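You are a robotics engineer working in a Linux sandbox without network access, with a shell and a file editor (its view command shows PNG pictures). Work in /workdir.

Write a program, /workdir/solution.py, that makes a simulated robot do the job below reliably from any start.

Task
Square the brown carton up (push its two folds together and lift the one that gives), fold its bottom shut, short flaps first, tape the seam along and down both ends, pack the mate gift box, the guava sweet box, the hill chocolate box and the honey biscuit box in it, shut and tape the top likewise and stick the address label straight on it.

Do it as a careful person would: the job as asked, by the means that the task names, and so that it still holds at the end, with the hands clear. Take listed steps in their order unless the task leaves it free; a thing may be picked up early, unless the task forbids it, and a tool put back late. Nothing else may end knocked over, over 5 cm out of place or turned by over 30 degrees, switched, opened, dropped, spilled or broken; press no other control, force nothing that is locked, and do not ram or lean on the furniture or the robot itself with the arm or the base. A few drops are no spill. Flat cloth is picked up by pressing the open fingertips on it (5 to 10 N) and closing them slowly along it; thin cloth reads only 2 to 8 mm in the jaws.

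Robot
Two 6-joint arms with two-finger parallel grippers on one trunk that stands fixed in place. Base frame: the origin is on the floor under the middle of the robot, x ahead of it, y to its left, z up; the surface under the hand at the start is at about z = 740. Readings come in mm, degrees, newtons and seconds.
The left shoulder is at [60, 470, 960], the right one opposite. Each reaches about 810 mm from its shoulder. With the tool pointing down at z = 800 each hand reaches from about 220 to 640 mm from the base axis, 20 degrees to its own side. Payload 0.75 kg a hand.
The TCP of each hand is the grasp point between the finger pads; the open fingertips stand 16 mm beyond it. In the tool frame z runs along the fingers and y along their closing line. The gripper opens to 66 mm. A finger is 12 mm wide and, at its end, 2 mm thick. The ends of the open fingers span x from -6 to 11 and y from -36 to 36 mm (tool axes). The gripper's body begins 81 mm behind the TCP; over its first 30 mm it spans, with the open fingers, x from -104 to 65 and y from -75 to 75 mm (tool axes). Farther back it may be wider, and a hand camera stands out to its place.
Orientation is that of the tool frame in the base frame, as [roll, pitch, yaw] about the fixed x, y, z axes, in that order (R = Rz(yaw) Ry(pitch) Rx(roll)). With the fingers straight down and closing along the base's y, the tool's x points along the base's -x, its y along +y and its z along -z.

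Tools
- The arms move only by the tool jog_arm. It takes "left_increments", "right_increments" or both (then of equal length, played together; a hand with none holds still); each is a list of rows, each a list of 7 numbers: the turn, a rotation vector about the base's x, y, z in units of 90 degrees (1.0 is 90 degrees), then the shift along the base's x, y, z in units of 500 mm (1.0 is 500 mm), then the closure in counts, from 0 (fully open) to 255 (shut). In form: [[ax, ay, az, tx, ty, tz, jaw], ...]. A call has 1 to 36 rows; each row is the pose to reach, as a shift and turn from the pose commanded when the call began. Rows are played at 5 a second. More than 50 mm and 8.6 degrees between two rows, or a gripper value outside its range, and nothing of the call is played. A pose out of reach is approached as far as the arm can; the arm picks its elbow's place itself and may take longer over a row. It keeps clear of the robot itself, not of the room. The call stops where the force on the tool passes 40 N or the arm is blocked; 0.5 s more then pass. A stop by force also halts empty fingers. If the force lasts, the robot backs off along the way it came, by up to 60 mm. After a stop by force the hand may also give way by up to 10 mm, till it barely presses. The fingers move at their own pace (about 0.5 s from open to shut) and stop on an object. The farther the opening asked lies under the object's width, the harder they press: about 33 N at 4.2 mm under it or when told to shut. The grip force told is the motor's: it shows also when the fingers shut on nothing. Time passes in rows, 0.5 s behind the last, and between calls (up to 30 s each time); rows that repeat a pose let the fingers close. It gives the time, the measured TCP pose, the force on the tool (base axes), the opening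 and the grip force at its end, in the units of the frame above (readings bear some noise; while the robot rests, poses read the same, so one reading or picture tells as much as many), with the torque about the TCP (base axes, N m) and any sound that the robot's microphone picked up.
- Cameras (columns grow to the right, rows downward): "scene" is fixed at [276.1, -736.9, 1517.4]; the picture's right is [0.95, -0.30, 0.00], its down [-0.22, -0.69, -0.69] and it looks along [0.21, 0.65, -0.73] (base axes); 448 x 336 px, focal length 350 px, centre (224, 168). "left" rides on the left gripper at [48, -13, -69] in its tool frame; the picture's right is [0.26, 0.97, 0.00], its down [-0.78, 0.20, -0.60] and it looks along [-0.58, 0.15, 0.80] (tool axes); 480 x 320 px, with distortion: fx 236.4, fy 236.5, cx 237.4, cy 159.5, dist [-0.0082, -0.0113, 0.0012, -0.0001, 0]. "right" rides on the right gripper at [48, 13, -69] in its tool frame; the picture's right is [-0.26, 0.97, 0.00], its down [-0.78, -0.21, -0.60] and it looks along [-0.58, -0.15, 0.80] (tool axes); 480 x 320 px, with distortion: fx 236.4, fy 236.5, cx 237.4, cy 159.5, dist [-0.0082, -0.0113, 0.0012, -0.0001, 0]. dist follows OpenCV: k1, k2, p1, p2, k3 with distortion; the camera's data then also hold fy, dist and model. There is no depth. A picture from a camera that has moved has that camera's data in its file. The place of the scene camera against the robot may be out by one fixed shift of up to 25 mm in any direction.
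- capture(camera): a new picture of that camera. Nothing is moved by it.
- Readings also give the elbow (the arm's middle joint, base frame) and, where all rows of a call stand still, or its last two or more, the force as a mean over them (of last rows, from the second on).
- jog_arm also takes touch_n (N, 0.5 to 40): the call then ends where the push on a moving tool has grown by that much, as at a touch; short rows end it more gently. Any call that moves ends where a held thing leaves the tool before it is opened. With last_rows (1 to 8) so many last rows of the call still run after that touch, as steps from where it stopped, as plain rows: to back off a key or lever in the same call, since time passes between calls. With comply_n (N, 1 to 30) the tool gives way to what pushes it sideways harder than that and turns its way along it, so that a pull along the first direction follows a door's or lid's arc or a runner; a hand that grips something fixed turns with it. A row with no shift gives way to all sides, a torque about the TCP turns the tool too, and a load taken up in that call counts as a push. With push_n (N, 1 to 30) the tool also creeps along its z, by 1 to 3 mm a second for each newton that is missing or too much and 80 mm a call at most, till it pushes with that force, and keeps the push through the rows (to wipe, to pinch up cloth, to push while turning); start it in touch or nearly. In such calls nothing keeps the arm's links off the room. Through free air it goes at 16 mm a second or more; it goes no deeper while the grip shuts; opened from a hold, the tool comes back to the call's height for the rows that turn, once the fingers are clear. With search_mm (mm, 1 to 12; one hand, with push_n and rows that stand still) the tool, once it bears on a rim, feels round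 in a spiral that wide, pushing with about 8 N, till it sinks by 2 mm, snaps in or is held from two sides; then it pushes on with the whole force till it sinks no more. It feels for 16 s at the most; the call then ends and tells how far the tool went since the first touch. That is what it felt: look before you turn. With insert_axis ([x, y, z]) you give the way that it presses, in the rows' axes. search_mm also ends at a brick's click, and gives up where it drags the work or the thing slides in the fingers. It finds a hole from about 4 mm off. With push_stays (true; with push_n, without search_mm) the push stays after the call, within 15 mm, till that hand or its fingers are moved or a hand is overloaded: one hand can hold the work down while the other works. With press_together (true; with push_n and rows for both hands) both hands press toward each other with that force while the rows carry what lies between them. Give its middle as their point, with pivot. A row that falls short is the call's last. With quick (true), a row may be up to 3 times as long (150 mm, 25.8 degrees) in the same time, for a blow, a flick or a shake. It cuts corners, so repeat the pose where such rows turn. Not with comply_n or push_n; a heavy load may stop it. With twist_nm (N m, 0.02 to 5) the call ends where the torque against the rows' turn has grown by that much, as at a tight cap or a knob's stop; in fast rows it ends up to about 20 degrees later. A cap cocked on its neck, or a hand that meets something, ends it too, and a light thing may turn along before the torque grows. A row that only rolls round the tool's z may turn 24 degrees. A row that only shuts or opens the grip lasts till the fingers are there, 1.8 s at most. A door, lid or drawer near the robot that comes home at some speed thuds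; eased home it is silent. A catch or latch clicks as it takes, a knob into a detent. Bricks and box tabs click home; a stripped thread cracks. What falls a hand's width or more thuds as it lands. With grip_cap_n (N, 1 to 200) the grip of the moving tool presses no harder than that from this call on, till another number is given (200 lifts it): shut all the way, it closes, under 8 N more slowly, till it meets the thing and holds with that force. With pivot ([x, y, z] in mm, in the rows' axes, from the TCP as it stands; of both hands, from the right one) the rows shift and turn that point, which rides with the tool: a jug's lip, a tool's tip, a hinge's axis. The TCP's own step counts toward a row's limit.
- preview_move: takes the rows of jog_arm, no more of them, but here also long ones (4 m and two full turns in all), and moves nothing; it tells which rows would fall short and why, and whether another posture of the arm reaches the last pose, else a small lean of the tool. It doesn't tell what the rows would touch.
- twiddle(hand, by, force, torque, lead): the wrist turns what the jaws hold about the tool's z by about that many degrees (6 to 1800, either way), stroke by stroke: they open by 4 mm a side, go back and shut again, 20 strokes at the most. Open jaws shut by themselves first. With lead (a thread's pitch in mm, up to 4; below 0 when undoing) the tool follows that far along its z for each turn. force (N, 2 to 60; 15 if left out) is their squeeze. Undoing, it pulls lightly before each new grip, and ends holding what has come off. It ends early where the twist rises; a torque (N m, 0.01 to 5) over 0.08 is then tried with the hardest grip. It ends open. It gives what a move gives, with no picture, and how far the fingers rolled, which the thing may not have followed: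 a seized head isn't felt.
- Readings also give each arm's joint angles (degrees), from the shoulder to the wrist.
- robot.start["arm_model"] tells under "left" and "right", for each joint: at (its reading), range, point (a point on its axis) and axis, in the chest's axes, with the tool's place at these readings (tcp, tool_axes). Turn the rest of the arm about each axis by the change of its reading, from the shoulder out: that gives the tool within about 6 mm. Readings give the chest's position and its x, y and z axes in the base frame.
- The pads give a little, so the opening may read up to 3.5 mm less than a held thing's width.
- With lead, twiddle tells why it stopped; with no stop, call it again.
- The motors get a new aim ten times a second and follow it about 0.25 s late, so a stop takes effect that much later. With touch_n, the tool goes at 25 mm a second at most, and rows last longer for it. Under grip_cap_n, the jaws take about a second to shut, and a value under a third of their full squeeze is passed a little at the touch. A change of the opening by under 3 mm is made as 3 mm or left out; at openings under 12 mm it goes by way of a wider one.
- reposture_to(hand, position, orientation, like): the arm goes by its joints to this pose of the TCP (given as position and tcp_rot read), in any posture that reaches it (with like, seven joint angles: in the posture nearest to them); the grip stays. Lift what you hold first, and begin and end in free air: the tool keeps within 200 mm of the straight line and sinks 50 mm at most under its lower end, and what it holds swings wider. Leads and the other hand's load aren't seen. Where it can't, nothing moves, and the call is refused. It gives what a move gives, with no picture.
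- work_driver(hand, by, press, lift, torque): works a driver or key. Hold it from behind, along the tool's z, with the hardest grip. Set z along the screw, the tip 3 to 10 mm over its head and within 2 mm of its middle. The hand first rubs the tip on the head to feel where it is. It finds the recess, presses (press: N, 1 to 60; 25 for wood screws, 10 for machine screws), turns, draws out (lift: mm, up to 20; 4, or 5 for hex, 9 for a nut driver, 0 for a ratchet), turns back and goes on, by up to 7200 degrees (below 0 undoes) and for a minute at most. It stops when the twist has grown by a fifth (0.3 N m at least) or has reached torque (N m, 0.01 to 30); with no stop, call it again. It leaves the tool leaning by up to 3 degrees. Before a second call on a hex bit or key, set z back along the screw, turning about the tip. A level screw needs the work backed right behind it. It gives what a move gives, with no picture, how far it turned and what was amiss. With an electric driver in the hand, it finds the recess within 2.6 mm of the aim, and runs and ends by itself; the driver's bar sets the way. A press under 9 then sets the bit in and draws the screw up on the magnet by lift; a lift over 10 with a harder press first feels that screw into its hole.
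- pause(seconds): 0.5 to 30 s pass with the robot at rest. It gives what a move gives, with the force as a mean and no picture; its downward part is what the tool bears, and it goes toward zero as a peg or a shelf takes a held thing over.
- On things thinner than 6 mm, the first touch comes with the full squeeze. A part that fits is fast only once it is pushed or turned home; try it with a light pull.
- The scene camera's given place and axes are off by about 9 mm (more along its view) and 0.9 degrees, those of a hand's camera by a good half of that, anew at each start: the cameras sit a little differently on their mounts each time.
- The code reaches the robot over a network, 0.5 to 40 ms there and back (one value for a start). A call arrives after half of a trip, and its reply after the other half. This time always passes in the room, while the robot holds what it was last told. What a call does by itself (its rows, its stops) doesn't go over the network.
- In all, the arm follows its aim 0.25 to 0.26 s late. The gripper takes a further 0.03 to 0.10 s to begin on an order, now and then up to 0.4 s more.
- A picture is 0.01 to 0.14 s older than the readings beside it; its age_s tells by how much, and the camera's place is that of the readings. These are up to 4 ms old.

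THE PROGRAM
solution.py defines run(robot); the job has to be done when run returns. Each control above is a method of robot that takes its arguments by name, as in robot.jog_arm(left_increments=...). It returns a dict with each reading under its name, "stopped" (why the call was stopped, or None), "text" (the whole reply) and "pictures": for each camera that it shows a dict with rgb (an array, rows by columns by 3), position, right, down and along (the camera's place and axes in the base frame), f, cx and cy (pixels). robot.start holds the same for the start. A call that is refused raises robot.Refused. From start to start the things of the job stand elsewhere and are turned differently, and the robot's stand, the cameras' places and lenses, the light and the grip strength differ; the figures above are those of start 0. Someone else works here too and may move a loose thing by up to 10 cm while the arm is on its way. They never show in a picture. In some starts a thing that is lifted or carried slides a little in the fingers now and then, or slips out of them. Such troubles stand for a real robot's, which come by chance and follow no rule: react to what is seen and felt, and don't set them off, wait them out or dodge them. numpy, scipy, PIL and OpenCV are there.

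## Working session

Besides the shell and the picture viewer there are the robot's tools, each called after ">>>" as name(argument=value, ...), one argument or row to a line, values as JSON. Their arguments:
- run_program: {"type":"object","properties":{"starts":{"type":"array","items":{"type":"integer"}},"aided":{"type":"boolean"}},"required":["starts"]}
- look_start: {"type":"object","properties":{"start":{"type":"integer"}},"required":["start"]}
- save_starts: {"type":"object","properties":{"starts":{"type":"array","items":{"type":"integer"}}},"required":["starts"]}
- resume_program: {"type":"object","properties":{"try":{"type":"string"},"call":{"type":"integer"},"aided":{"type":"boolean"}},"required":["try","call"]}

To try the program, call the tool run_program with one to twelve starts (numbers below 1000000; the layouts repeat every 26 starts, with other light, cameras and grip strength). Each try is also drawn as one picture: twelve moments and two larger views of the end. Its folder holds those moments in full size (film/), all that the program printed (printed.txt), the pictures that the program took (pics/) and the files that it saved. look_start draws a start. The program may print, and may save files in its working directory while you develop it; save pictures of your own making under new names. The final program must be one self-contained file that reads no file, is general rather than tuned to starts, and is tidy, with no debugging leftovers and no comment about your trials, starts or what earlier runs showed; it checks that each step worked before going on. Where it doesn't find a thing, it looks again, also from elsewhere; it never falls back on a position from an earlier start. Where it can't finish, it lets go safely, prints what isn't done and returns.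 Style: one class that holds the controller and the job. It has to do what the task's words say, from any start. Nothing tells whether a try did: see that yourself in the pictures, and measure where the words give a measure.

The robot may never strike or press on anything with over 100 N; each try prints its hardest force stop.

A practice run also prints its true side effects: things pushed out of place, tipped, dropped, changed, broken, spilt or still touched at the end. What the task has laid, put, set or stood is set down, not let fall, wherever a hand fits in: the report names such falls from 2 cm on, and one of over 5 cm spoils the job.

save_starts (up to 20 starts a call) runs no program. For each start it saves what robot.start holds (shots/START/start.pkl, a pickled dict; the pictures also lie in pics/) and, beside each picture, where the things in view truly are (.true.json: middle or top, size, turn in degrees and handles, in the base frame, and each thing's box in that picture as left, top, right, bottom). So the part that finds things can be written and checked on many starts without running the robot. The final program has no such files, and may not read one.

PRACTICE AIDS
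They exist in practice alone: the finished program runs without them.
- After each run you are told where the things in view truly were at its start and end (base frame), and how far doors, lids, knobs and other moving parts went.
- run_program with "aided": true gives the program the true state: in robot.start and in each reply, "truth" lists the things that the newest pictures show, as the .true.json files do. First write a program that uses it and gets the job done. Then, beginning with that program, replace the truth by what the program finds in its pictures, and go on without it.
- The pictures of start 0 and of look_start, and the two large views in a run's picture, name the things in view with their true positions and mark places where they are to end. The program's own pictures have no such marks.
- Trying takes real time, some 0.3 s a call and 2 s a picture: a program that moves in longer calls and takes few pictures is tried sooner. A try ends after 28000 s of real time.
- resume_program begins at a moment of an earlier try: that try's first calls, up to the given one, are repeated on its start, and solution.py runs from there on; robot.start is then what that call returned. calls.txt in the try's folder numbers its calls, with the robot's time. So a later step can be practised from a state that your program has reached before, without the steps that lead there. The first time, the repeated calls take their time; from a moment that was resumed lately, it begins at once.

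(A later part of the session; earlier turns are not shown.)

View /workdir/view/a.png

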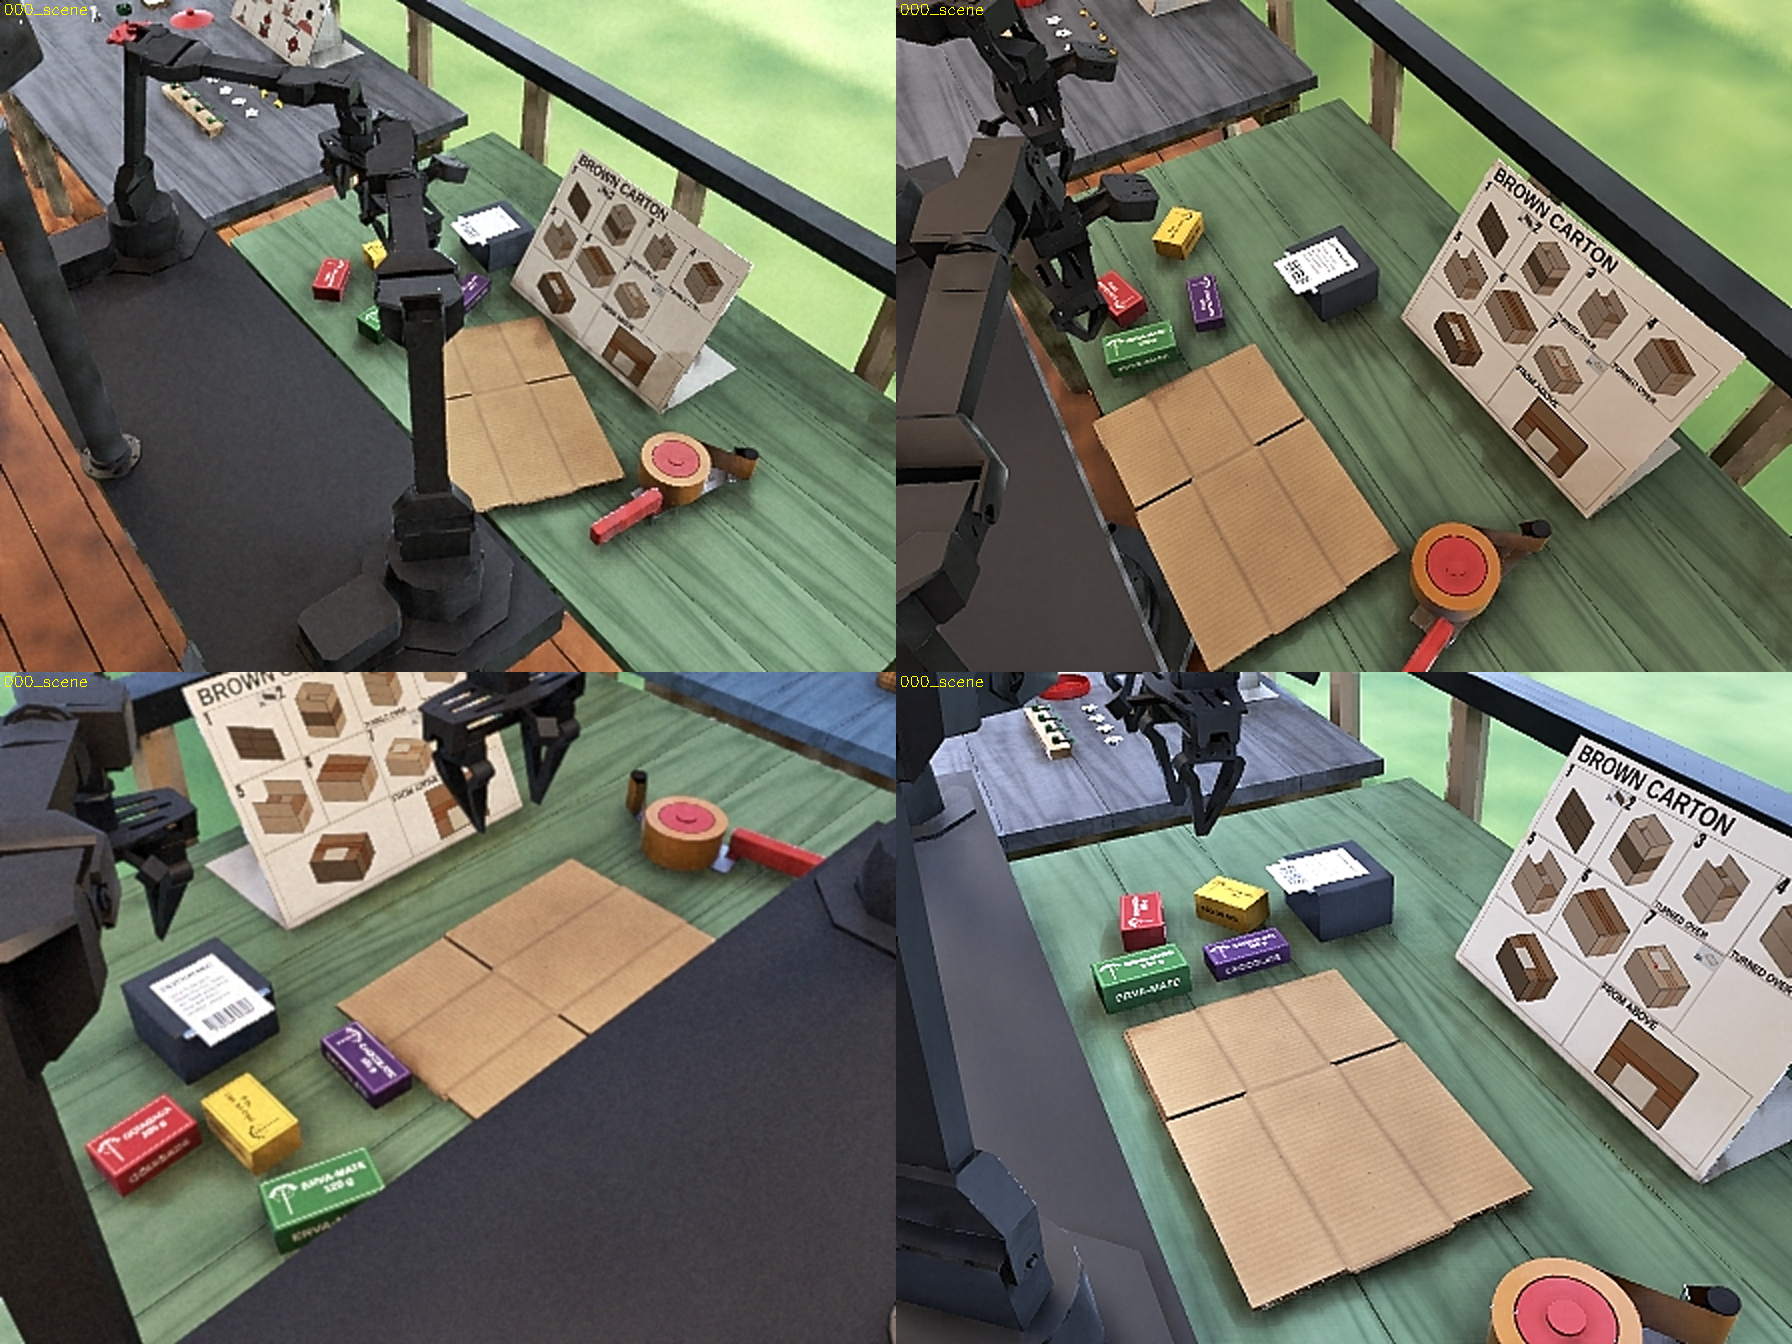

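View /workdir/view/b.png

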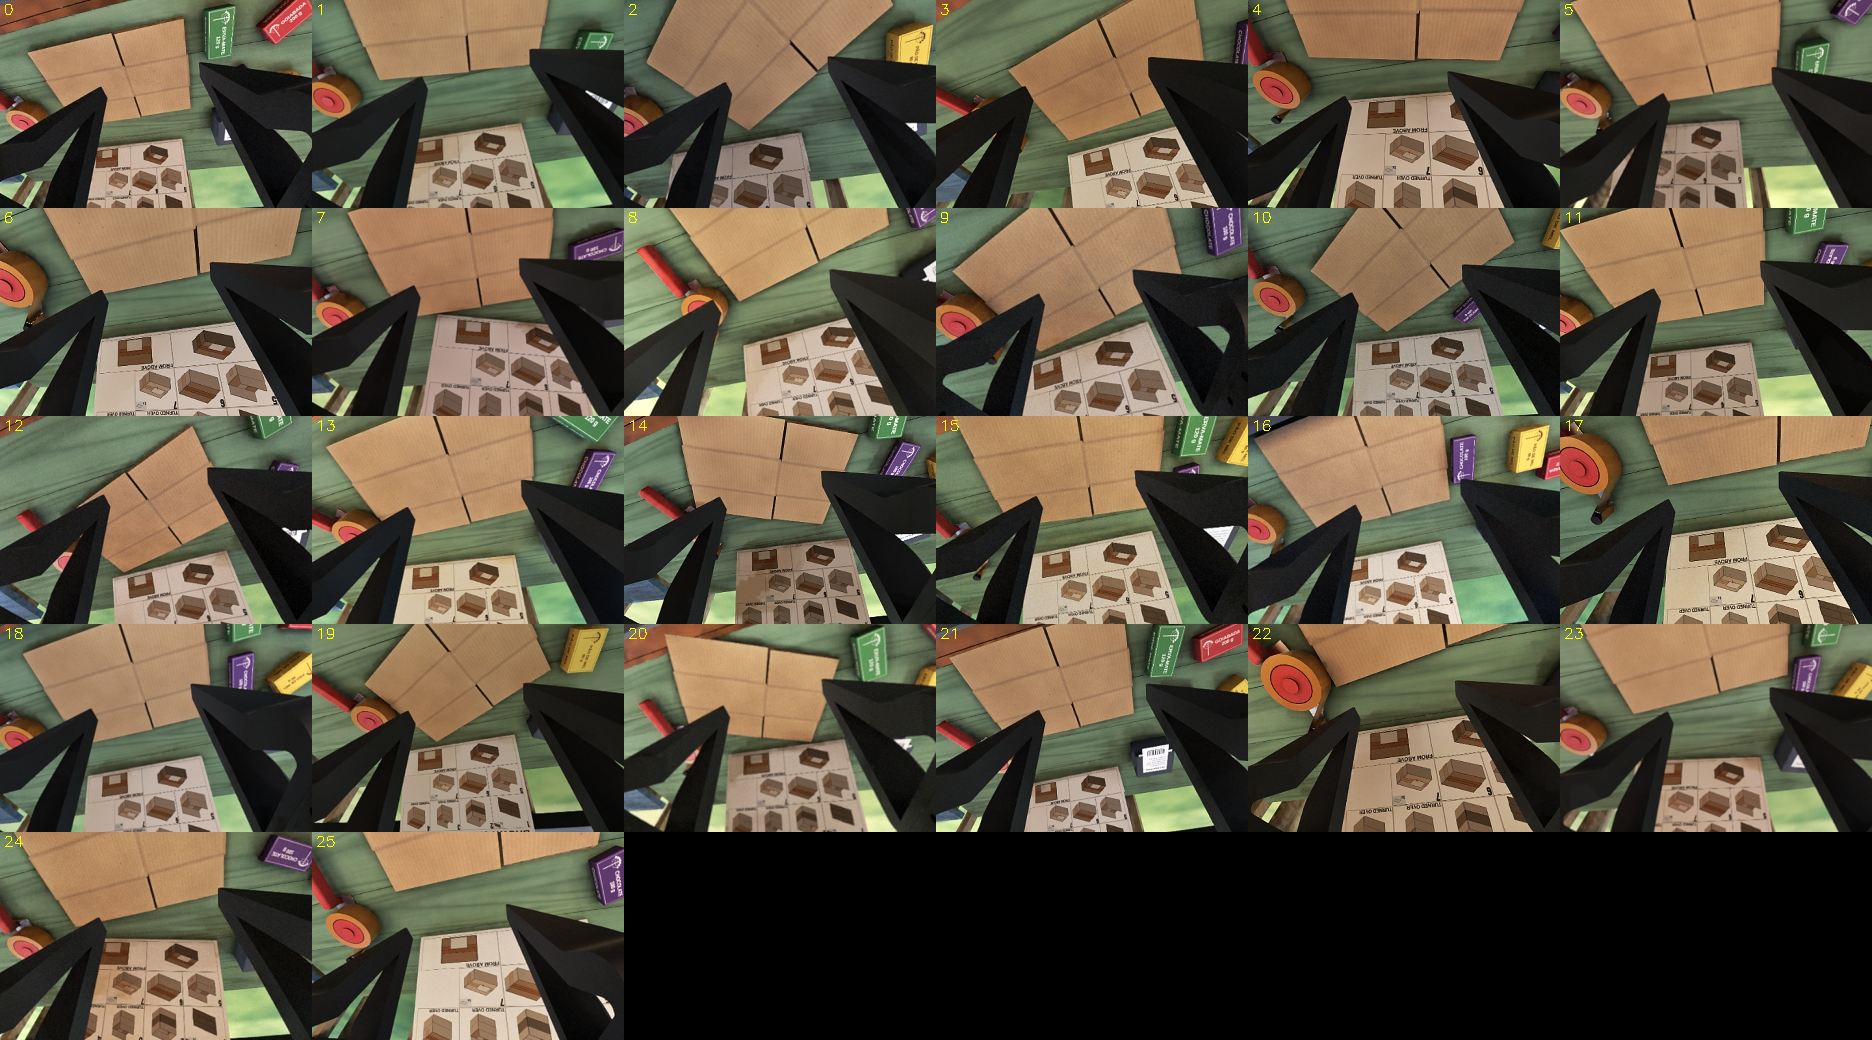

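```bash
cd /workdir; cat > kin.py <<'EOF'
import numpy as np
from scipy.spatial.transform import Rotation as Rot
def rpy(a): return Rot.from_euler('xyz',a,degrees=True).as_matrix()
def rv(v): return Rot.from_rotvec(np.radians(np.asarray(v,float))).as_matrix()
def unit(v):
    v=np.asarray(v,float); return v/np.linalg.norm(v)
def frame(z,y):
    z=unit(z); y=np.asarray(y,float); y=unit(y-z*(y@z)); return np.column_stack([np.cross(y,z),y,z])
EOF
cat > solution.py <<'EOF'
import os, sys, time
import numpy as np
from scipy.spatial.transform import Rotation as Rot
def run(robot):
    print(os.getcwd(), os.listdir('.'), __file__ if '__file__' in globals() else None)
    print([a for a in dir(robot) if not a.startswith('_')])
    try:
        import kin
        print('kin ok')
    except Exception as e: print('no kin',e)
    print(robot.start.keys())
    t=time.time()
    r=robot.jog_arm(right_increments=[[0,-0.09*k/1.0,0,0.03*k,-0.04*k,-0.02*k,255] for k in range(1,5)]+[[0,-0.36,0,0.12,-0.16,-0.08,255]]*2)
    print(time.time()-t); print(r['text']); print(r.keys(), r['pictures'].keys())
    t=time.time()
    r=robot.capture(camera='right')
    print(time.time()-t); print(r['text']); print(r.keys(), r['pictures'].keys())
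    r=robot.pause(seconds=0.5)
    print(r['text']); print(r.keys())
    r=robot.preview_move(right_increments=[[0,0,0,1,0,0,0]])
    print(r['text']); print(r.keys())
    r=robot.jog_arm(right_increments=[[0,0,0,0.03*k,-0.02*k,-0.03*k,255] for k in range(1,6)])
    print(r['text'])
    r=robot.capture(camera='right')
    print([t['name'] for t in r.get('truth',[])])
EOF
```

```text
(no output)
```

>>> run_program(
  starts=[0],
  aided=true,
)

```text
start 0: the program ran to its end; ended at 4 s after 6 calls; force stops 0; side effects: none; picture: runs/003_start0/film.png
truly, at the start (base frame, mm): brown carton middle [420.0, -165.0, 742.0], turned -90.0 degrees; mate gift box middle [330.0, 25.0, 760.0], turned 0.0 degrees; brown carton inside top [375.0, -165.0, 828.0], turned -90.0 degrees; guava sweet box middle [326.0, 167.0, 757.0], turned 131.0 degrees; hill chocolate box middle [481.0, 93.0, 753.0], turned -162.0 degrees; honey biscuit box middle [497.0, 194.0, 760.0], turned -89.0 degrees; address label middle [590.0, 80.0, 815.0], turned -90.0 degrees; brown carton left bottom flap middle [330.0, -130.0, 749.0], turned to 0.0 degrees (shut 90.0, open 0.0); brown carton front bottom flap middle [326.0, -165.0, 742.0], turned to 0.0 degrees (shut 90.0, open 0.0); brown carton left wall middle [420.0, -130.0, 749.0], turned to 2.0 degrees (shut 90.0, open 0.0); label feeder middle [616.0, 80.0, 777.0], turned -90.0 degrees; brown carton back bottom flap middle [326.0, -335.0, 752.0], turned to 0.0 degrees (shut 90.0, open 0.0); brown carton left top flap middle [510.0, -130.0, 749.0], turned to 0.0 degrees (shut 90.0, open 0.0); brown carton front top flap middle [514.0, -165.0, 742.0], turned to 0.0 degrees (shut 90.0, open 0.0); brown carton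 back wall middle [420.0, -335.0, 752.0], turned to 178.0 degrees (shut 90.0, open 0.0); brown carton right bottom flap middle [330.0, -370.0, 745.0], turned to -0.0 degrees (shut 90.0, open 0.0)
truly, at the end (base frame, mm): brown carton middle [420.0, -165.0, 742.0], turned -90.0 degrees; mate gift box middle [330.0, 25.0, 760.0], turned 0.0 degrees; brown carton inside top [375.0, -165.0, 828.0], turned -90.0 degrees; guava sweet box middle [326.0, 167.0, 757.0], turned 131.0 degrees; hill chocolate box middle [481.0, 93.0, 753.0], turned -162.0 degrees; honey biscuit box middle [497.0, 194.0, 760.0], turned -89.0 degrees; address label middle [590.0, 80.0, 815.0], turned -90.0 degrees; brown carton back wall middle [420.0, -335.0, 752.0], turned to 178.0 degrees (shut 90.0, open 0.0); brown carton left wall middle [420.0, -130.0, 749.0], turned to 2.0 degrees (shut 90.0, open 0.0); brown carton front bottom flap middle [326.0, -165.0, 742.0], turned to 0.0 degrees (shut 90.0, open 0.0); brown carton back bottom flap middle [326.0, -335.0, 752.0], turned to 0.0 degrees (shut 90.0, open 0.0); brown carton left bottom flap middle [330.0, -130.0, 749.0], turned to 0.0 degrees (shut 90.0, open 0.0); brown carton front top flap middle [514.0, -165.0, 742.0], turned to 0.0 degrees (shut 90.0, open 0.0); brown carton right wall middle [420.0, -370.0, 745.0], turned to 2.0 degrees (shut 90.0, open 0.0); brown carton back top flap middle [514.0, -335.0, 752.0], turned to 0.0 degrees (shut 90.0, open 0.0); brown carton left top flap middle [510.0, -130.0, 749.0], turned to 0.0 degrees (shut 90.0, open 0.0)
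truly, parts that move: brown carton left bottom flap turns from 90 (shut) to 0 (open) degrees: 0 at the start, 0 to 0 on the way, 0 at the end; brown carton front bottom flap turns from 90 (shut) to 0 (open) degrees: 0 at the start, 0 to 0 on the way, 0 at the end; brown carton left wall turns from 90 (shut) to 0 (open) degrees: 2 at the start, 2 to 2 on the way, 2 at the end; brown carton back bottom flap turns from 90 (shut) to 0 (open) degrees: 0 at the start, 0 to 0 on the way, 0 at the end; brown carton left top flap turns from 90 (shut) to 0 (open) degrees: 0 at the start, 0 to 0 on the way, 0 at the end; brown carton front top flap turns from 90 (shut) to 0 (open) degrees: 0 at the start, 0 to 0 on the way, 0 at the end; brown carton back wall turns from 90 (shut) to 0 (open) degrees: 178 at the start, 178 to 178 on the way, 178 at the end; brown carton right bottom flap turns from 90 (shut) to 0 (open) degrees: -0 at the start, -0 to -0 on the way, -0 at the end
2, 1029.9]
left_tcp_rot: [179.2, -0.9, 179.8]
left_force: [0.2, -1.2, 0.7]
left_mean force: [0.71, -1.27, 0.61]
left_moment: [0.1, 0.0, 0.07]
left_grip_width: 66.0
left_finger_force: 0.2
left_joint angles: [51.8, 16.3, 0.0, 74.0, 0.3, 90.9, 51.5]
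left_elbow: [147.1, 358.9, 1230.9]
right_position: [328.7, -184.5, 1022.9]
right_tcp_rot: [-178.4, 31.2, -178.7]
right_force: [2.9, 5.1, 1.3]
right_mean force: [3.26, 5.56, 1.03]
right_moment: [-0.03, 0.11, -0.05]
right_grip_width: 0.0
right_finger_force: 25.5
right_joint angles: [60.3, -3.6, 0.0, 106.9, -30.6, 64.3, 69.9]
right_elbow: [79.8, -435.0, 1263.0]
chest position: [-0.1, -0.1, 960.0]
chest axes: [[1.0, 0.0, 0.0], [0.0, 1.0, 0.0], [0.0, 0.0, 1.0]]
dict_keys(['stopped', 'text', 'time_s', 'left_position', 'left_tcp_rot', 'left_force', 'left_mean force', 'left_moment', 'left_grip_width', 'left_finger_force', 'left_joint angles', 'left_elbow', 'right_position', 'right_tcp_rot', 'right_force', 'right_mean force', 'right_moment', 'right_grip_width', 'right_finger_force', 'right_joint angles', 'right_elbow', 'chest position', 'chest axes', 'truth', 'pictures'])
right hand would fall short: row 1 (row 1: the arm is stretched; short by 183.0 mm and 0.0 degrees; no clear posture reaches the last pose from here)
dict_keys(['stopped', 'text', 'right hand would fall short', 'truth', 'pictures'])
time_s: 4.2
left_position: [329.6, 126.3, 1029.9]
left_tcp_rot: [179.2, -0.9, 179.8]
left_force: [0.6, -0.7, 0.5]
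left_moment: [0.07, -0.01, 0.05]
left_grip_width: 66.0
left_finger_force: 0.0
left_joint angles: [51.8, 16.3, 0.0, 74.0, 0.3, 90.9, 51.5]
left_elbow: [147.1, 358.9, 1230.9]
right_position: [401.6, -234.3, 954.7]
right_tcp_rot: [-179.7, 31.7, -179.9]
right_force: [0.0, 1.1, 2.9]
right_moment: [0.01, 0.1, -0.14]
right_grip_width: 0.0
right_finger_force: 26.1
right_joint angles: [45.0, 1.2, 0.0, 115.2, -32.0, 44.8, 64.2]
right_elbow: [107.0, -423.0, 1258.9]
right joints allow a turn about the tool's z of: [110.0, -240.0]
chest position: [-0.1, -0.1, 960.0]
chest axes: [[1.0, 0.0, 0.0], [0.0, 1.0, 0.0], [0.0, 0.0, 1.0]]
['brown carton', 'mate gift box', 'brown carton inside', 'guava sweet box', 'hill chocolate box', 'honey biscuit box', 'address label', 'brown carton back wall', 'brown carton left wall', 'brown carton front bottom flap', 'brown carton back bottom flap', 'brown carton left bottom flap', 'brown carton front top flap', 'brown carton right wall', 'brown carton back top flap', 'brown carton left top flap']
```

```bash
cd /workdir; ls -R runs/003_start0; cat runs/003_start0/calls.txt; head -50 runs/003_start0/printed.txt | cut -c1-600
```

```text
runs/003_start0:
calls.txt
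film
film.png
pics
printed.txt
solution.py

runs/003_start0/film:
00_0s.png
01_0s.png
02_0s.png
03_0s.png
04_0s.png
05_0s.png
06_4s.png
07_4s.png
08_4s.png
09_4s.png
10_4s.png
11_4s.png

runs/003_start0/pics:
000_left.json
000_left.png
000_right.json
000_right.png
000_scene.json
000_scene.png
002_right.json
002_right.png
006_right.json
006_right.png
1 1.7 s jog_arm
2 1.7 s capture
3 2.7 s pause
4 2.7 s preview_move
5 4.2 s jog_arm
6 4.2 s capture
/workdir/runs/003_start0 ['.link', 'solution.py', 'printed.txt', 'pics'] solution.py
['Refused', 'start']
no kin No module named 'kin'
dict_keys(['stopped', 'text', 'time_s', 'left_position', 'left_tcp_rot', 'left_force', 'left_moment', 'left_grip_width', 'left_finger_force', 'left_joint angles', 'left_elbow', 'right_position', 'right_tcp_rot', 'right_force', 'right_moment', 'right_grip_width', 'right_finger_force', 'right_joint angles', 'right_elbow', 'chest position', 'chest axes', 'truth', 'pictures', 'arm_model'])
2.515585422515869
time_s: 1.7
left_position: [329.6, 126.2, 1030.0]
left_tcp_rot: [179.2, -0.9, 179.8]
left_force: [0.8, -1.3, 0.8]
left_mean force: [0.77, -1.47, 0.8]
left_moment: [0.07, 0.0, 0.03]
left_grip_width: 66.0
left_finger_force: 0.0
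left_joint angles: [51.8, 16.3, 0.0, 74.0, 0.3, 90.9, 51.5]
left_elbow: [147.1, 358.9, 1230.9]
right_position: [328.7, -184.4, 1023.0]
right_tcp_rot: [-178.4, 31.2, -178.7]
right_force: [3.9, 4.9, 1.1]
right_mean force: [3.6, 5.29, 0.86]
right_moment: [-0.08, 0.07, 0.02]
right_grip_width: 0.0
right_finger_force: 25.4
right_joint angles: [60.3, -3.5, 0.0, 106.9, -30.5, 64.3, 69.9]
right_elbow: [80.0, -434.1, 1262.9]
right joints allow a turn about the tool's z of: [100.0, -240.0]
chest position: [-0.1, -0.1, 960.0]
chest axes: [[1.0, 0.0, 0.0], [0.0, 1.0, 0.0], [0.0, 0.0, 1.0]]
dict_keys(['stopped', 'text', 'time_s', 'left_position', 'left_tcp_rot', 'left_force', 'left_mean force', 'left_moment', 'left_grip_width', 'left_finger_force', 'left_joint angles', 'left_elbow', 'right_position', 'right_tcp_rot', 'right_force', 'right_mean force', 'right_moment', 'right_grip_width', 'right_finger_force', 'right_joint angles', 'right_elbow', "right joints allow a turn about the tool's z of", 'chest position', 'chest axes', 'truth', 'pictures']) dict_keys([])
0.9217393398284912
taken
dict_keys(['stopped', 'text', 'taken', 'truth', 'pictures']) dict_keys(['right'])
time_s: 2.7
left_position: [329.6, 126.2, 1029.9]
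left_tcp_rot: [179.2, -0.9, 179.8]
left_force: [0.2, -1.2, 0.7]
left_mean force: [0.71, -1.27, 0.61]
left_moment: [0.1, 0.0, 0.07]
left_grip_width: 66.0
left_finger_force: 0.2
left_joint angles: [51.8, 16.3, 0.0, 74.0, 0.3, 90.9, 51.5]
left_elbow: [147.1, 358.9, 1230.9]
right_position: [328.7, -184.5, 1022.9]
right_tcp_rot: [-178.4, 31.2, -178.7]
right_force: [2.9, 5.1, 1.3]
right_mean force: [3.26, 5.56, 1.03]
right_moment: [-0.03, 0.11, -0.05]
right_grip_width: 0.0
right_finger_force: 25.5
right_joint angles: [60.3, -3.6, 0.0, 106.9, -30.6, 64.3, 69.9]
right_elbow: [79.8, -435.0, 1263.0]
```

View /workdir/runs/003_start0/film.png

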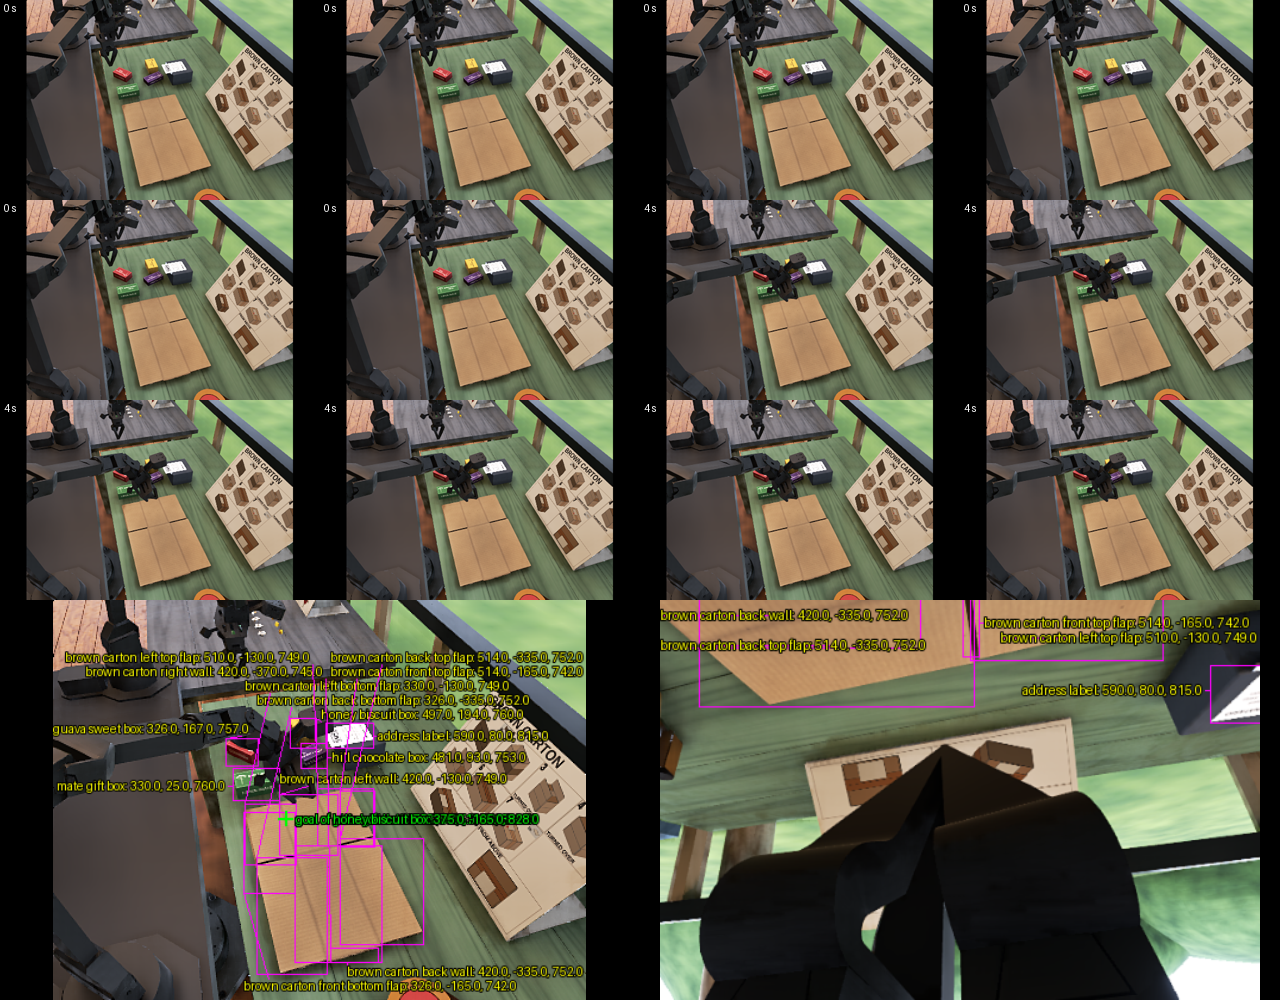

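```bash
cd /workdir; cat > kin.py <<'EOF'
import numpy as np
from scipy.spatial.transform import Rotation as Rot
A=lambda *v: np.array(v,float)
X,Y,Z=np.eye(3)
SIDE={'left':-1,'right':1}
LO=A(-175,-104,2,-175,-105,-175); HI=A(175,70,178,175,126,175)
def rpy(a): return Rot.from_euler('xyz',a,degrees=True).as_matrix()
def torpy(R): return Rot.from_matrix(R).as_euler('xyz',degrees=True)
def rv(v): return Rot.from_rotvec(np.radians(np.asarray(v,float))).as_matrix()
def logr(R): return np.degrees(Rot.from_matrix(R).as_rotvec())
def Rx(a): c,s=np.cos(np.radians(a)),np.sin(np.radians(a)); return np.array([[1,0,0],[0,c,-s],[0,s,c]])
def Ry(a): c,s=np.cos(np.radians(a)),np.sin(np.radians(a)); return np.array([[c,0,s],[0,1,0],[-s,0,c]])
def Rz(a): c,s=np.cos(np.radians(a)),np.sin(np.radians(a)); return np.array([[c,-s,0],[s,c,0],[0,0,1]])
def unit(v):
    v=np.asarray(v,float); return v/np.linalg.norm(v)
def frame(z,y=None,x=None):
    z=unit(z)
    if y is None: y=np.cross(z,np.asarray(x,float))
    y=np.asarray(y,float); y=unit(y-z*(y@z)); return np.column_stack([np.cross(y,z),y,z])
def wrap(a): return (a+180)%360-180
L1=np.hypot(300,60); OFF=np.degrees(np.arctan2(60,300)); L2=300.; L3=199.7
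def shoulder(h): return A(60,-470*SIDE[h],960)
def fk(h,q,full=False):
    s=SIDE[h]; B=Rz(s*q[0]); E=shoulder(h)+B@Ry(q[1]+OFF)@Z*L1
    F=B@Ry(q[1]+q[2]); W=E+F@Z*L2
    R=F@Rz(s*q[3])@Ry(q[4])@Rz(s*q[5]); p=W+R@Z*L3
    return (p,R,E,W) if full else (p,R)
def ik(h,p,R,flip=False):
    s=SIDE[h]; W=np.asarray(p,float)-R@Z*L3-shoulder(h)
    az=np.degrees(np.arctan2(W[1],W[0])); r=np.hypot(W[0],W[1]); d=np.linalg.norm(W)
    c=(d*d-L1*L1-L2*L2)/(2*L1*L2)
    if abs(c)>1: return None
    bend=np.arccos(c); a=np.degrees(np.arctan2(r,W[2])-np.arctan2(L2*np.sin(bend),L1+L2*np.cos(bend)))
    q2=a-OFF; q3=np.degrees(bend)+OFF
    M=(Rz(az)@Ry(q2+q3)).T@R
    q5=np.degrees(np.arccos(np.clip(M[2,2],-1,1))); q4=np.degrees(np.arctan2(M[1,2],M[0,2])); q6=np.degrees(np.arctan2(M[2,1],-M[2,0]))
    if flip: q4,q5,q6=wrap(q4+180),-q5,wrap(q6+180)
    return A(s*az,q2,q3,s*q4,q5,s*q6)
def margin(q): return -99 if q is None else min((q-LO).min(),(HI-q).min())
if __name__=='__main__':
    import pickle
    for s in (0,5,9):
      d=pickle.load(open(f'shots/{s}/start.pkl','rb'))
      for h in SIDE:
        q=np.delete(d[h+'_joint angles'],2); p,R=fk(h,q)
        print(np.round(p-d[h+'_position'],1),np.round(logr(R@rpy(d[h+'_tcp_rot']).T),2),np.round(ik(h,d[h+'_position'],rpy(d[h+'_tcp_rot']))-q,2))
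EOF
python3 kin.py
cat > dev.py <<'EOF'
import os, sys, time, pickle, json
import numpy as np, cv2
from kin import *
np.set_printoptions(precision=1,suppress=True,linewidth=200)
class Dev:
    def __init__(s,robot,src=None):
        s.robot=robot; s.r=robot.start; s.n=0
        s.truth={}
        if src:
            st=pickle.load(open('/workdir/runs/%s/state.pkl'%src[0],'rb'))
            s.hist={k:v for k,v in st.items() if k<=src[1]}
            s.n=src[1]; s.cmd,s.jaw,s.r=pickle.loads(st[src[1]])
        else:
            s.hist={}
            s.cmd={h:s.pose(h) for h in SIDE}; s.jaw={h:0 for h in SIDE}
        s.note(robot.start)
    def note(s,r):
        for t in r.get('truth',[]) or []: s.truth[t['name']]=t
    def save(s):
        s.hist[s.n]=pickle.dumps((s.cmd,s.jaw,{k:v for k,v in s.r.items() if k not in('pictures','truth','text')}))
        pickle.dump(s.hist,open('state.pkl','wb'))
    def call(s,name,**kw):
        r=getattr(s.robot,name)(**kw); s.n+=1; s.note(r)
        if 'left_position' in r: s.r=r
        s.save()
        return r
    def pose(s,h): return np.array(s.r[h+'_position'],float),rpy(s.r[h+'_tcp_rot'])
    def q(s,h): return np.delete(s.r[h+'_joint angles'],2)
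    def show(s,h,tag=''):
        p,R=s.pose(h); c,C=s.cmd[h]
        print('#%d %s %s p'%(s.n,tag,h[0]),p,'e',p-c,logr(R@C.T),'F',np.array(s.r.get(h+'_mean force',s.r[h+'_force'])),'w',s.r[h+'_grip_width'],'q',np.round(s.q(h)).astype(int))
    def cap(s,cam,name=None):
        r=s.call('capture',camera=cam); P=r['pictures'][cam]; s.last=r
        if name: cv2.imwrite(name+'.png',P['rgb'][...,::-1])
        return P
    def play(s,rows,quiet=False,**kw):
        """rows: {hand:[(p,R,jaw)]} absolute commanded poses"""
        n=max(len(v) for v in rows.values())
        rows={h:list(v)+[v[-1]]*(n-len(v)) for h,v in rows.items()}
        for a in range(0,n,36):
            args={}
            for h,v in rows.items():
                c,C=s.cmd[h]
                args[h+'_increments']=[[*map(float,logr(R@C.T)/90),*map(float,(p-c)/500),float(j)] for p,R,j in v[a:a+36]]
            r=s.call('jog_arm',**args,**kw)
            for h,v in rows.items():
                p,R,j=v[a:a+36][-1]; s.cmd[h]=(p,R); s.jaw[h]=j
            if r['stopped']:
                print('  STOP',r['stopped'])
                for h in rows: s.cmd[h]=s.pose(h)
            extra=[l for l in r['text'].split('\n') if not l.startswith(('left_','right_','chest','time_s','left joints','right joints'))]
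            if extra: print('  ',extra)
            s.save()
            if r['stopped']: break
        if not quiet:
            for h in rows: s.show(h)
        return r
    def seg(s,a,b,step=40,turn=8,n=None):
        (p,R,j),(p2,R2,j2)=a,b
        w=logr(R2@R.T)
        if n is None: n=max(1,int(np.ceil(max(np.linalg.norm(p2-p)/step,np.linalg.norm(w)/turn))))
        return [(p+(p2-p)*k/n,rv(w*k/n)@R,j2) for k in range(1,n+1)]
    def path(s,h,way,step=40,turn=8):
        a=(*s.cmd[h],s.jaw[h]); out=[]
        for w in way:
            w=list(w)+[None]*(3-len(w)) if isinstance(w,tuple) else [w,None,None]
            b=tuple(a[i] if w[i] is None else (np.asarray(w[i],float) if i<2 else w[i]) for i in range(3))
            out+=s.seg(a,b,step,turn); a=b
        return out
    def go(s,h,*way,step=40,turn=8,hold=0,**kw):
        rows=s.path(h,way,step,turn); rows+=[rows[-1]]*hold
        return s.play({h:rows},**kw)
    def jpath(s,h,p,R,jaw=None,flip=False):
        q0=s.q(h); q0i=ik(h,*s.cmd[h],flip=q0[4]<0)
        if q0i is not None and np.abs(q0i-q0).max()<30: q0=q0i
        q1=ik(h,p,R,flip)
        if margin(q1)<0: print('  UNREACHABLE',h,p,q1)
        j=s.jaw[h] if jaw is None else jaw
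        for n in range(1,200):
            P=[s.cmd[h]]+[fk(h,q0+(q1-q0)*k/n) for k in range(1,n+1)]
            if all(np.linalg.norm(a[0]-b[0])<48 and np.linalg.norm(logr(a[1]@b[1].T))<8.3 for a,b in zip(P,P[1:])): break
        return [(a,b,j) for a,b in P[1:]]
    def jgo(s,h,p,R,jaw=None,flip=False,hold=0,**kw):
        rows=s.jpath(h,np.asarray(p,float),R,jaw,flip); rows+=[rows[-1]]*hold
        return s.play({h:rows},**kw)
    def grip(s,h,j,n=3,**kw):
        return s.play({h:[(*s.cmd[h],j)]*n},**kw)
    def lookpose(s,h,eye,at,up=None,tilt=18,roll=0):
        """tool pose whose camera is at eye and sees 'at' tilt degrees off the tool's z"""
        d=unit(np.asarray(at,float)-eye)
        if up is None: up=shoulder(h)-eye; up[2]=-400
        R=frame(d,x=up)@Rz(roll)@Ry(tilt)
        return np.asarray(eye,float)-R@A(48,13*SIDE[h],-69),R
    def carton(s):
        out=[]
        for n,t in sorted(s.truth.items()):
            if 'now' in t: out.append('%s %.0f'%(''.join(w[0] for w in n.split()[2:]),t['now']))
        c=s.truth.get('brown carton',{})
        print('  carton',c.get('centre'),'yaw',c.get('yaw'),'tilt',c.get('tilt'),' '.join(out))
EOF
cat > solution.py <<'EOF'
import sys; sys.path.insert(0,'/workdir')
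from dev import *
def run(robot):
    d=Dev(robot); h='right'
    t=time.time()
    for k,(eye,at) in enumerate([(A(520,-300,1000),A(800,-300,880)),(A(600,-220,1010),A(830,-220,930)),(A(600,-400,1010),A(830,-400,930)),
          (A(440,-630,1060),A(500,-630,770)),(A(560,-640,930),A(590,-640,770)),(A(480,-470,900),A(600,-630,770)),(A(480,-780,900),A(600,-630,770)),(A(330,-500,920),A(470,-640,770))]):
        p,R=d.lookpose(h,eye,at)
        d.jgo(h,p,R,0,hold=1)
        d.cap(h,'v%d'%k)
        if 'red tape gun' in d.truth: print(d.truth['red tape gun'])
    print(d.truth.get('leaflet'))
    print(time.time()-t,d.r['time_s'])
EOF
```

```text
[ 0.2 -0.7 -0.1] [-0.02  0.03 -0.09] [-0.02 -0.15  0.19 -0.03 -0.04  0.08]
[0.1 0.3 0.3] [-0.04  0.    0.09] [-0.01 -0.1   0.21  0.02 -0.14  0.08]
[ 0.2 -0.1 -0.5] [0.09 0.07 0.01] [ 0.01 -0.13  0.09 -0.   -0.08  0.  ]
[ 0.5  0.  -0.3] [-0.03  0.05 -0.01] [ 0.06 -0.12  0.12 -0.02 -0.06  0.06]
[ 0.5 -0.  -0.4] [0.02 0.03 0.01] [ 0.05 -0.09  0.07 -0.01 -0.02  0.04]
[ 0.6 -0.1 -0.2] [ 0.01  0.01 -0.01] [ 0.08 -0.08  0.07 -0.01  0.01  0.07]
```

>>> run_program(
  starts=[0],
  aided=true,
)

```text
start 0: the program ran to its end; ended at 22 s after 16 calls; force stops 0; side effects: none; picture: runs/004_start0/film.png
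truly, at the start (base frame, mm): brown carton middle [420.0, -165.0, 742.0], turned -90.0 degrees; mate gift box middle [330.0, 25.0, 760.0], turned 0.0 degrees; brown carton inside top [375.0, -165.0, 828.0], turned -90.0 degrees; guava sweet box middle [326.0, 167.0, 757.0], turned 131.0 degrees; hill chocolate box middle [481.0, 93.0, 753.0], turned -162.0 degrees; honey biscuit box middle [497.0, 194.0, 760.0], turned -89.0 degrees; address label middle [590.0, 80.0, 815.0], turned -90.0 degrees; brown carton left bottom flap middle [330.0, -130.0, 749.0], turned to 0.0 degrees (shut 90.0, open 0.0); brown carton front bottom flap middle [326.0, -165.0, 742.0], turned to 0.0 degrees (shut 90.0, open 0.0); brown carton left wall middle [420.0, -130.0, 749.0], turned to 2.0 degrees (shut 90.0, open 0.0); label feeder middle [616.0, 80.0, 777.0], turned -90.0 degrees; brown carton back bottom flap middle [326.0, -335.0, 752.0], turned to 0.0 degrees (shut 90.0, open 0.0); brown carton left top flap middle [510.0, -130.0, 749.0], turned to 0.0 degrees (shut 90.0, open 0.0); brown carton front top flap middle [514.0, -165.0, 742.0], turned to 0.0 degrees (shut 90.0, open 0.0); brown carton back wall middle [420.0, -335.0, 752.0], turned to 178.0 degrees (shut 90.0, open 0.0); brown carton right bottom flap middle [330.0, -370.0, 745.0], turned to -0.0 degrees (shut 90.0, open 0.0)
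truly, at the end (base frame, mm): brown carton middle [420.0, -165.0, 742.0], turned -90.0 degrees; mate gift box middle [330.0, 25.0, 760.0], turned 0.0 degrees; brown carton inside top [375.0, -165.0, 828.0], turned -90.0 degrees; guava sweet box middle [326.0, 167.0, 757.0], turned 131.0 degrees; hill chocolate box middle [481.0, 93.0, 753.0], turned -162.0 degrees; honey biscuit box middle [497.0, 194.0, 760.0], turned -89.0 degrees; address label middle [590.0, 80.0, 815.0], turned -90.0 degrees; red tape gun middle [444.0, -606.0, 769.0], turned 10.0 degrees; brown carton back wall middle [420.0, -335.0, 752.0], turned to 178.0 degrees (shut 90.0, open 0.0); brown carton back bottom flap middle [326.0, -335.0, 752.0], turned to 0.0 degrees (shut 90.0, open 0.0); brown carton back top flap middle [514.0, -335.0, 752.0], turned to 0.0 degrees (shut 90.0, open 0.0); brown carton left bottom flap middle [330.0, -130.0, 749.0], turned to 0.0 degrees (shut 90.0, open 0.0); label feeder middle [616.0, 80.0, 777.0], turned -90.0 degrees; brown carton left wall middle [420.0, -130.0, 749.0], turned to 2.0 degrees (shut 90.0, open 0.0); brown carton front bottom flap middle [326.0, -165.0, 742.0], turned to 0.0 degrees (shut 90.0, open 0.0); brown carton left top flap middle [510.0, -130.0, 749.0], turned to 0.0 degrees (shut 90.0, open 0.0)
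truly, parts that move: brown carton left bottom flap turns from 90 (shut) to 0 (open) degrees: 0 at the start, 0 to 0 on the way, 0 at the end; brown carton front bottom flap turns from 90 (shut) to 0 (open) degrees: 0 at the start, 0 to 0 on the way, 0 at the end; brown carton left wall turns from 90 (shut) to 0 (open) degrees: 2 at the start, 2 to 2 on the way, 2 at the end; brown carton back bottom flap turns from 90 (shut) to 0 (open) degrees: 0 at the start, 0 to 0 on the way, 0 at the end; brown carton left top flap turns from 90 (shut) to 0 (open) degrees: 0 at the start, 0 to 0 on the way, 0 at the end; brown carton front top flap turns from 90 (shut) to 0 (open) degrees: 0 at the start, 0 to 0 on the way, 0 at the end; brown carton back wall turns from 90 (shut) to 0 (open) degrees: 178 at the start, 178 to 178 on the way, 178 at the end; brown carton right bottom flap turns from 90 (shut) to 0 (open) degrees: -0 at the start, -0 to -0 on the way, -0 at the end
#1  r p [ 603.6 -304.6  996.1] e [-1.   0.6  2.9] [0.8 0.6 0.4] F [0.8 1.5 2.5] w 66.0 q [ 25  18  91 -44  34  40]
#3  r p [ 682.8 -222.6 1004. ] e [-2.2 -0.7 -5.6] [0.4 1.3 0.7] F [-10.2  -5.   -2.8] w 66.0 q [ 30  40  55 -43  47  29]
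#5  r p [ 684.7 -411.6  991.8] e [  0.2  -1.7 -16.1] [0.4 2.  0.7] F [ 6.6  1.4 -1.3] w 66.0 q [  8  26  80 -18  24  15]
{'name': 'red tape gun', 'centre': [444.0, -606.0, 769.0], 'size': [307.0, 125.0, 58.0], 'yaw': 10.0, 'tilt': 0, 'foot_top_z': [740.0, 798.0], 'handles': [[355.0, -639.0, 769.0]]}
#7  r p [ 472.4 -649.3  975.6] e [-2.1  1.1 -9.4] [ 1.8  1.2 -0.4] F [ 0.7 -0.8 -3.5] w 66.0 q [-25  26  71   4  93  -6]
{'name': 'red tape gun', 'centre': [444.0, -606.0, 769.0], 'size': [307.0, 125.0, 58.0], 'yaw': 10.0, 'tilt': 0, 'foot_top_z': [740.0, 798.0], 'handles': [[355.0, -639.0, 769.0]]}
#9  r p [ 591. -658.  852.] e [-3.   1.5 -2.5] [ 1.4  0.4 -0.1] F [-14.    4.1   1. ] w 66.0 q [-21  63  26   4 100  -4]
{'name': 'red tape gun', 'centre': [444.0, -606.0, 769.0], 'size': [307.0, 125.0, 58.0], 'yaw': 10.0, 'tilt': 0, 'foot_top_z': [740.0, 798.0], 'handles': [[355.0, -639.0, 769.0]]}
#11  r p [ 529.  -534.2  872.3] e [-3.2 -0.4 -6.8] [0.7 1.2 0.5] F [ 7.4  0.6 -2.9] w 66.0 q [  8  26 101 -52  55  63]
{'name': 'red tape gun', 'centre': [444.0, -606.0, 769.0], 'size': [307.0, 125.0, 58.0], 'yaw': 10.0, 'tilt': 0, 'foot_top_z': [740.0, 798.0], 'handles': [[355.0, -639.0, 769.0]]}
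  UNREACHABLE right [ 543.9 -744.   857. ] [-43.4  70.7  21.5  44.3 106.8 -39.7]
#13  r p [ 540.8 -742.3  854.6] e [-3.1  1.7 -2.4] [ 1.5  0.8 -0.7] F [-2.7  3.   1.8] w 66.0 q [-44  70  24  45 106 -40]
{'name': 'red tape gun', 'centre': [444.0, -606.0, 769.0], 'size': [307.0, 125.0, 58.0], 'yaw': 10.0, 'tilt': 0, 'foot_top_z': [740.0, 798.0], 'handles': [[355.0, -639.0, 769.0]]}
#15  r p [ 381.7 -560.1  894.7] e [-2.8 -0.6  1.5] [0.7 0.2 0.3] F [ 6.  -0.2 -1.4] w 66.0 q [  1  -4 138 -53  38  69]
{'name': 'red tape gun', 'centre': [444.0, -606.0, 769.0], 'size': [307.0, 125.0, 58.0], 'yaw': 10.0, 'tilt': 0, 'foot_top_z': [740.0, 798.0], 'handles': [[355.0, -639.0, 769.0]]}
{'name': 'leaflet', 'centre': [799.0, -300.0, 873.0], 'size': [420.0, 193.0, 265.0], 'yaw': -90.0, 'tilt': 0, 'foot_top_z': [740.0, 1005.0]}
40.97257399559021 22.1
```

```bash
cd /workdir; python3 - <<'EOF'
import cv2,numpy as np
R='runs/004_start0/'
def g(k,s=2): return cv2.resize(cv2.imread(R+'v%d.png'%k)[::-1,::-1],None,fx=s,fy=s,interpolation=cv2.INTER_CUBIC)
cv2.imwrite('view/a.png',np.vstack([np.hstack([g(0),g(1)]),np.hstack([g(2),g(3)])]))
cv2.imwrite('view/b.png',np.vstack([np.hstack([g(4),g(5)]),np.hstack([g(6),g(7)])]))
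EOF
```

```text
(no output)
```

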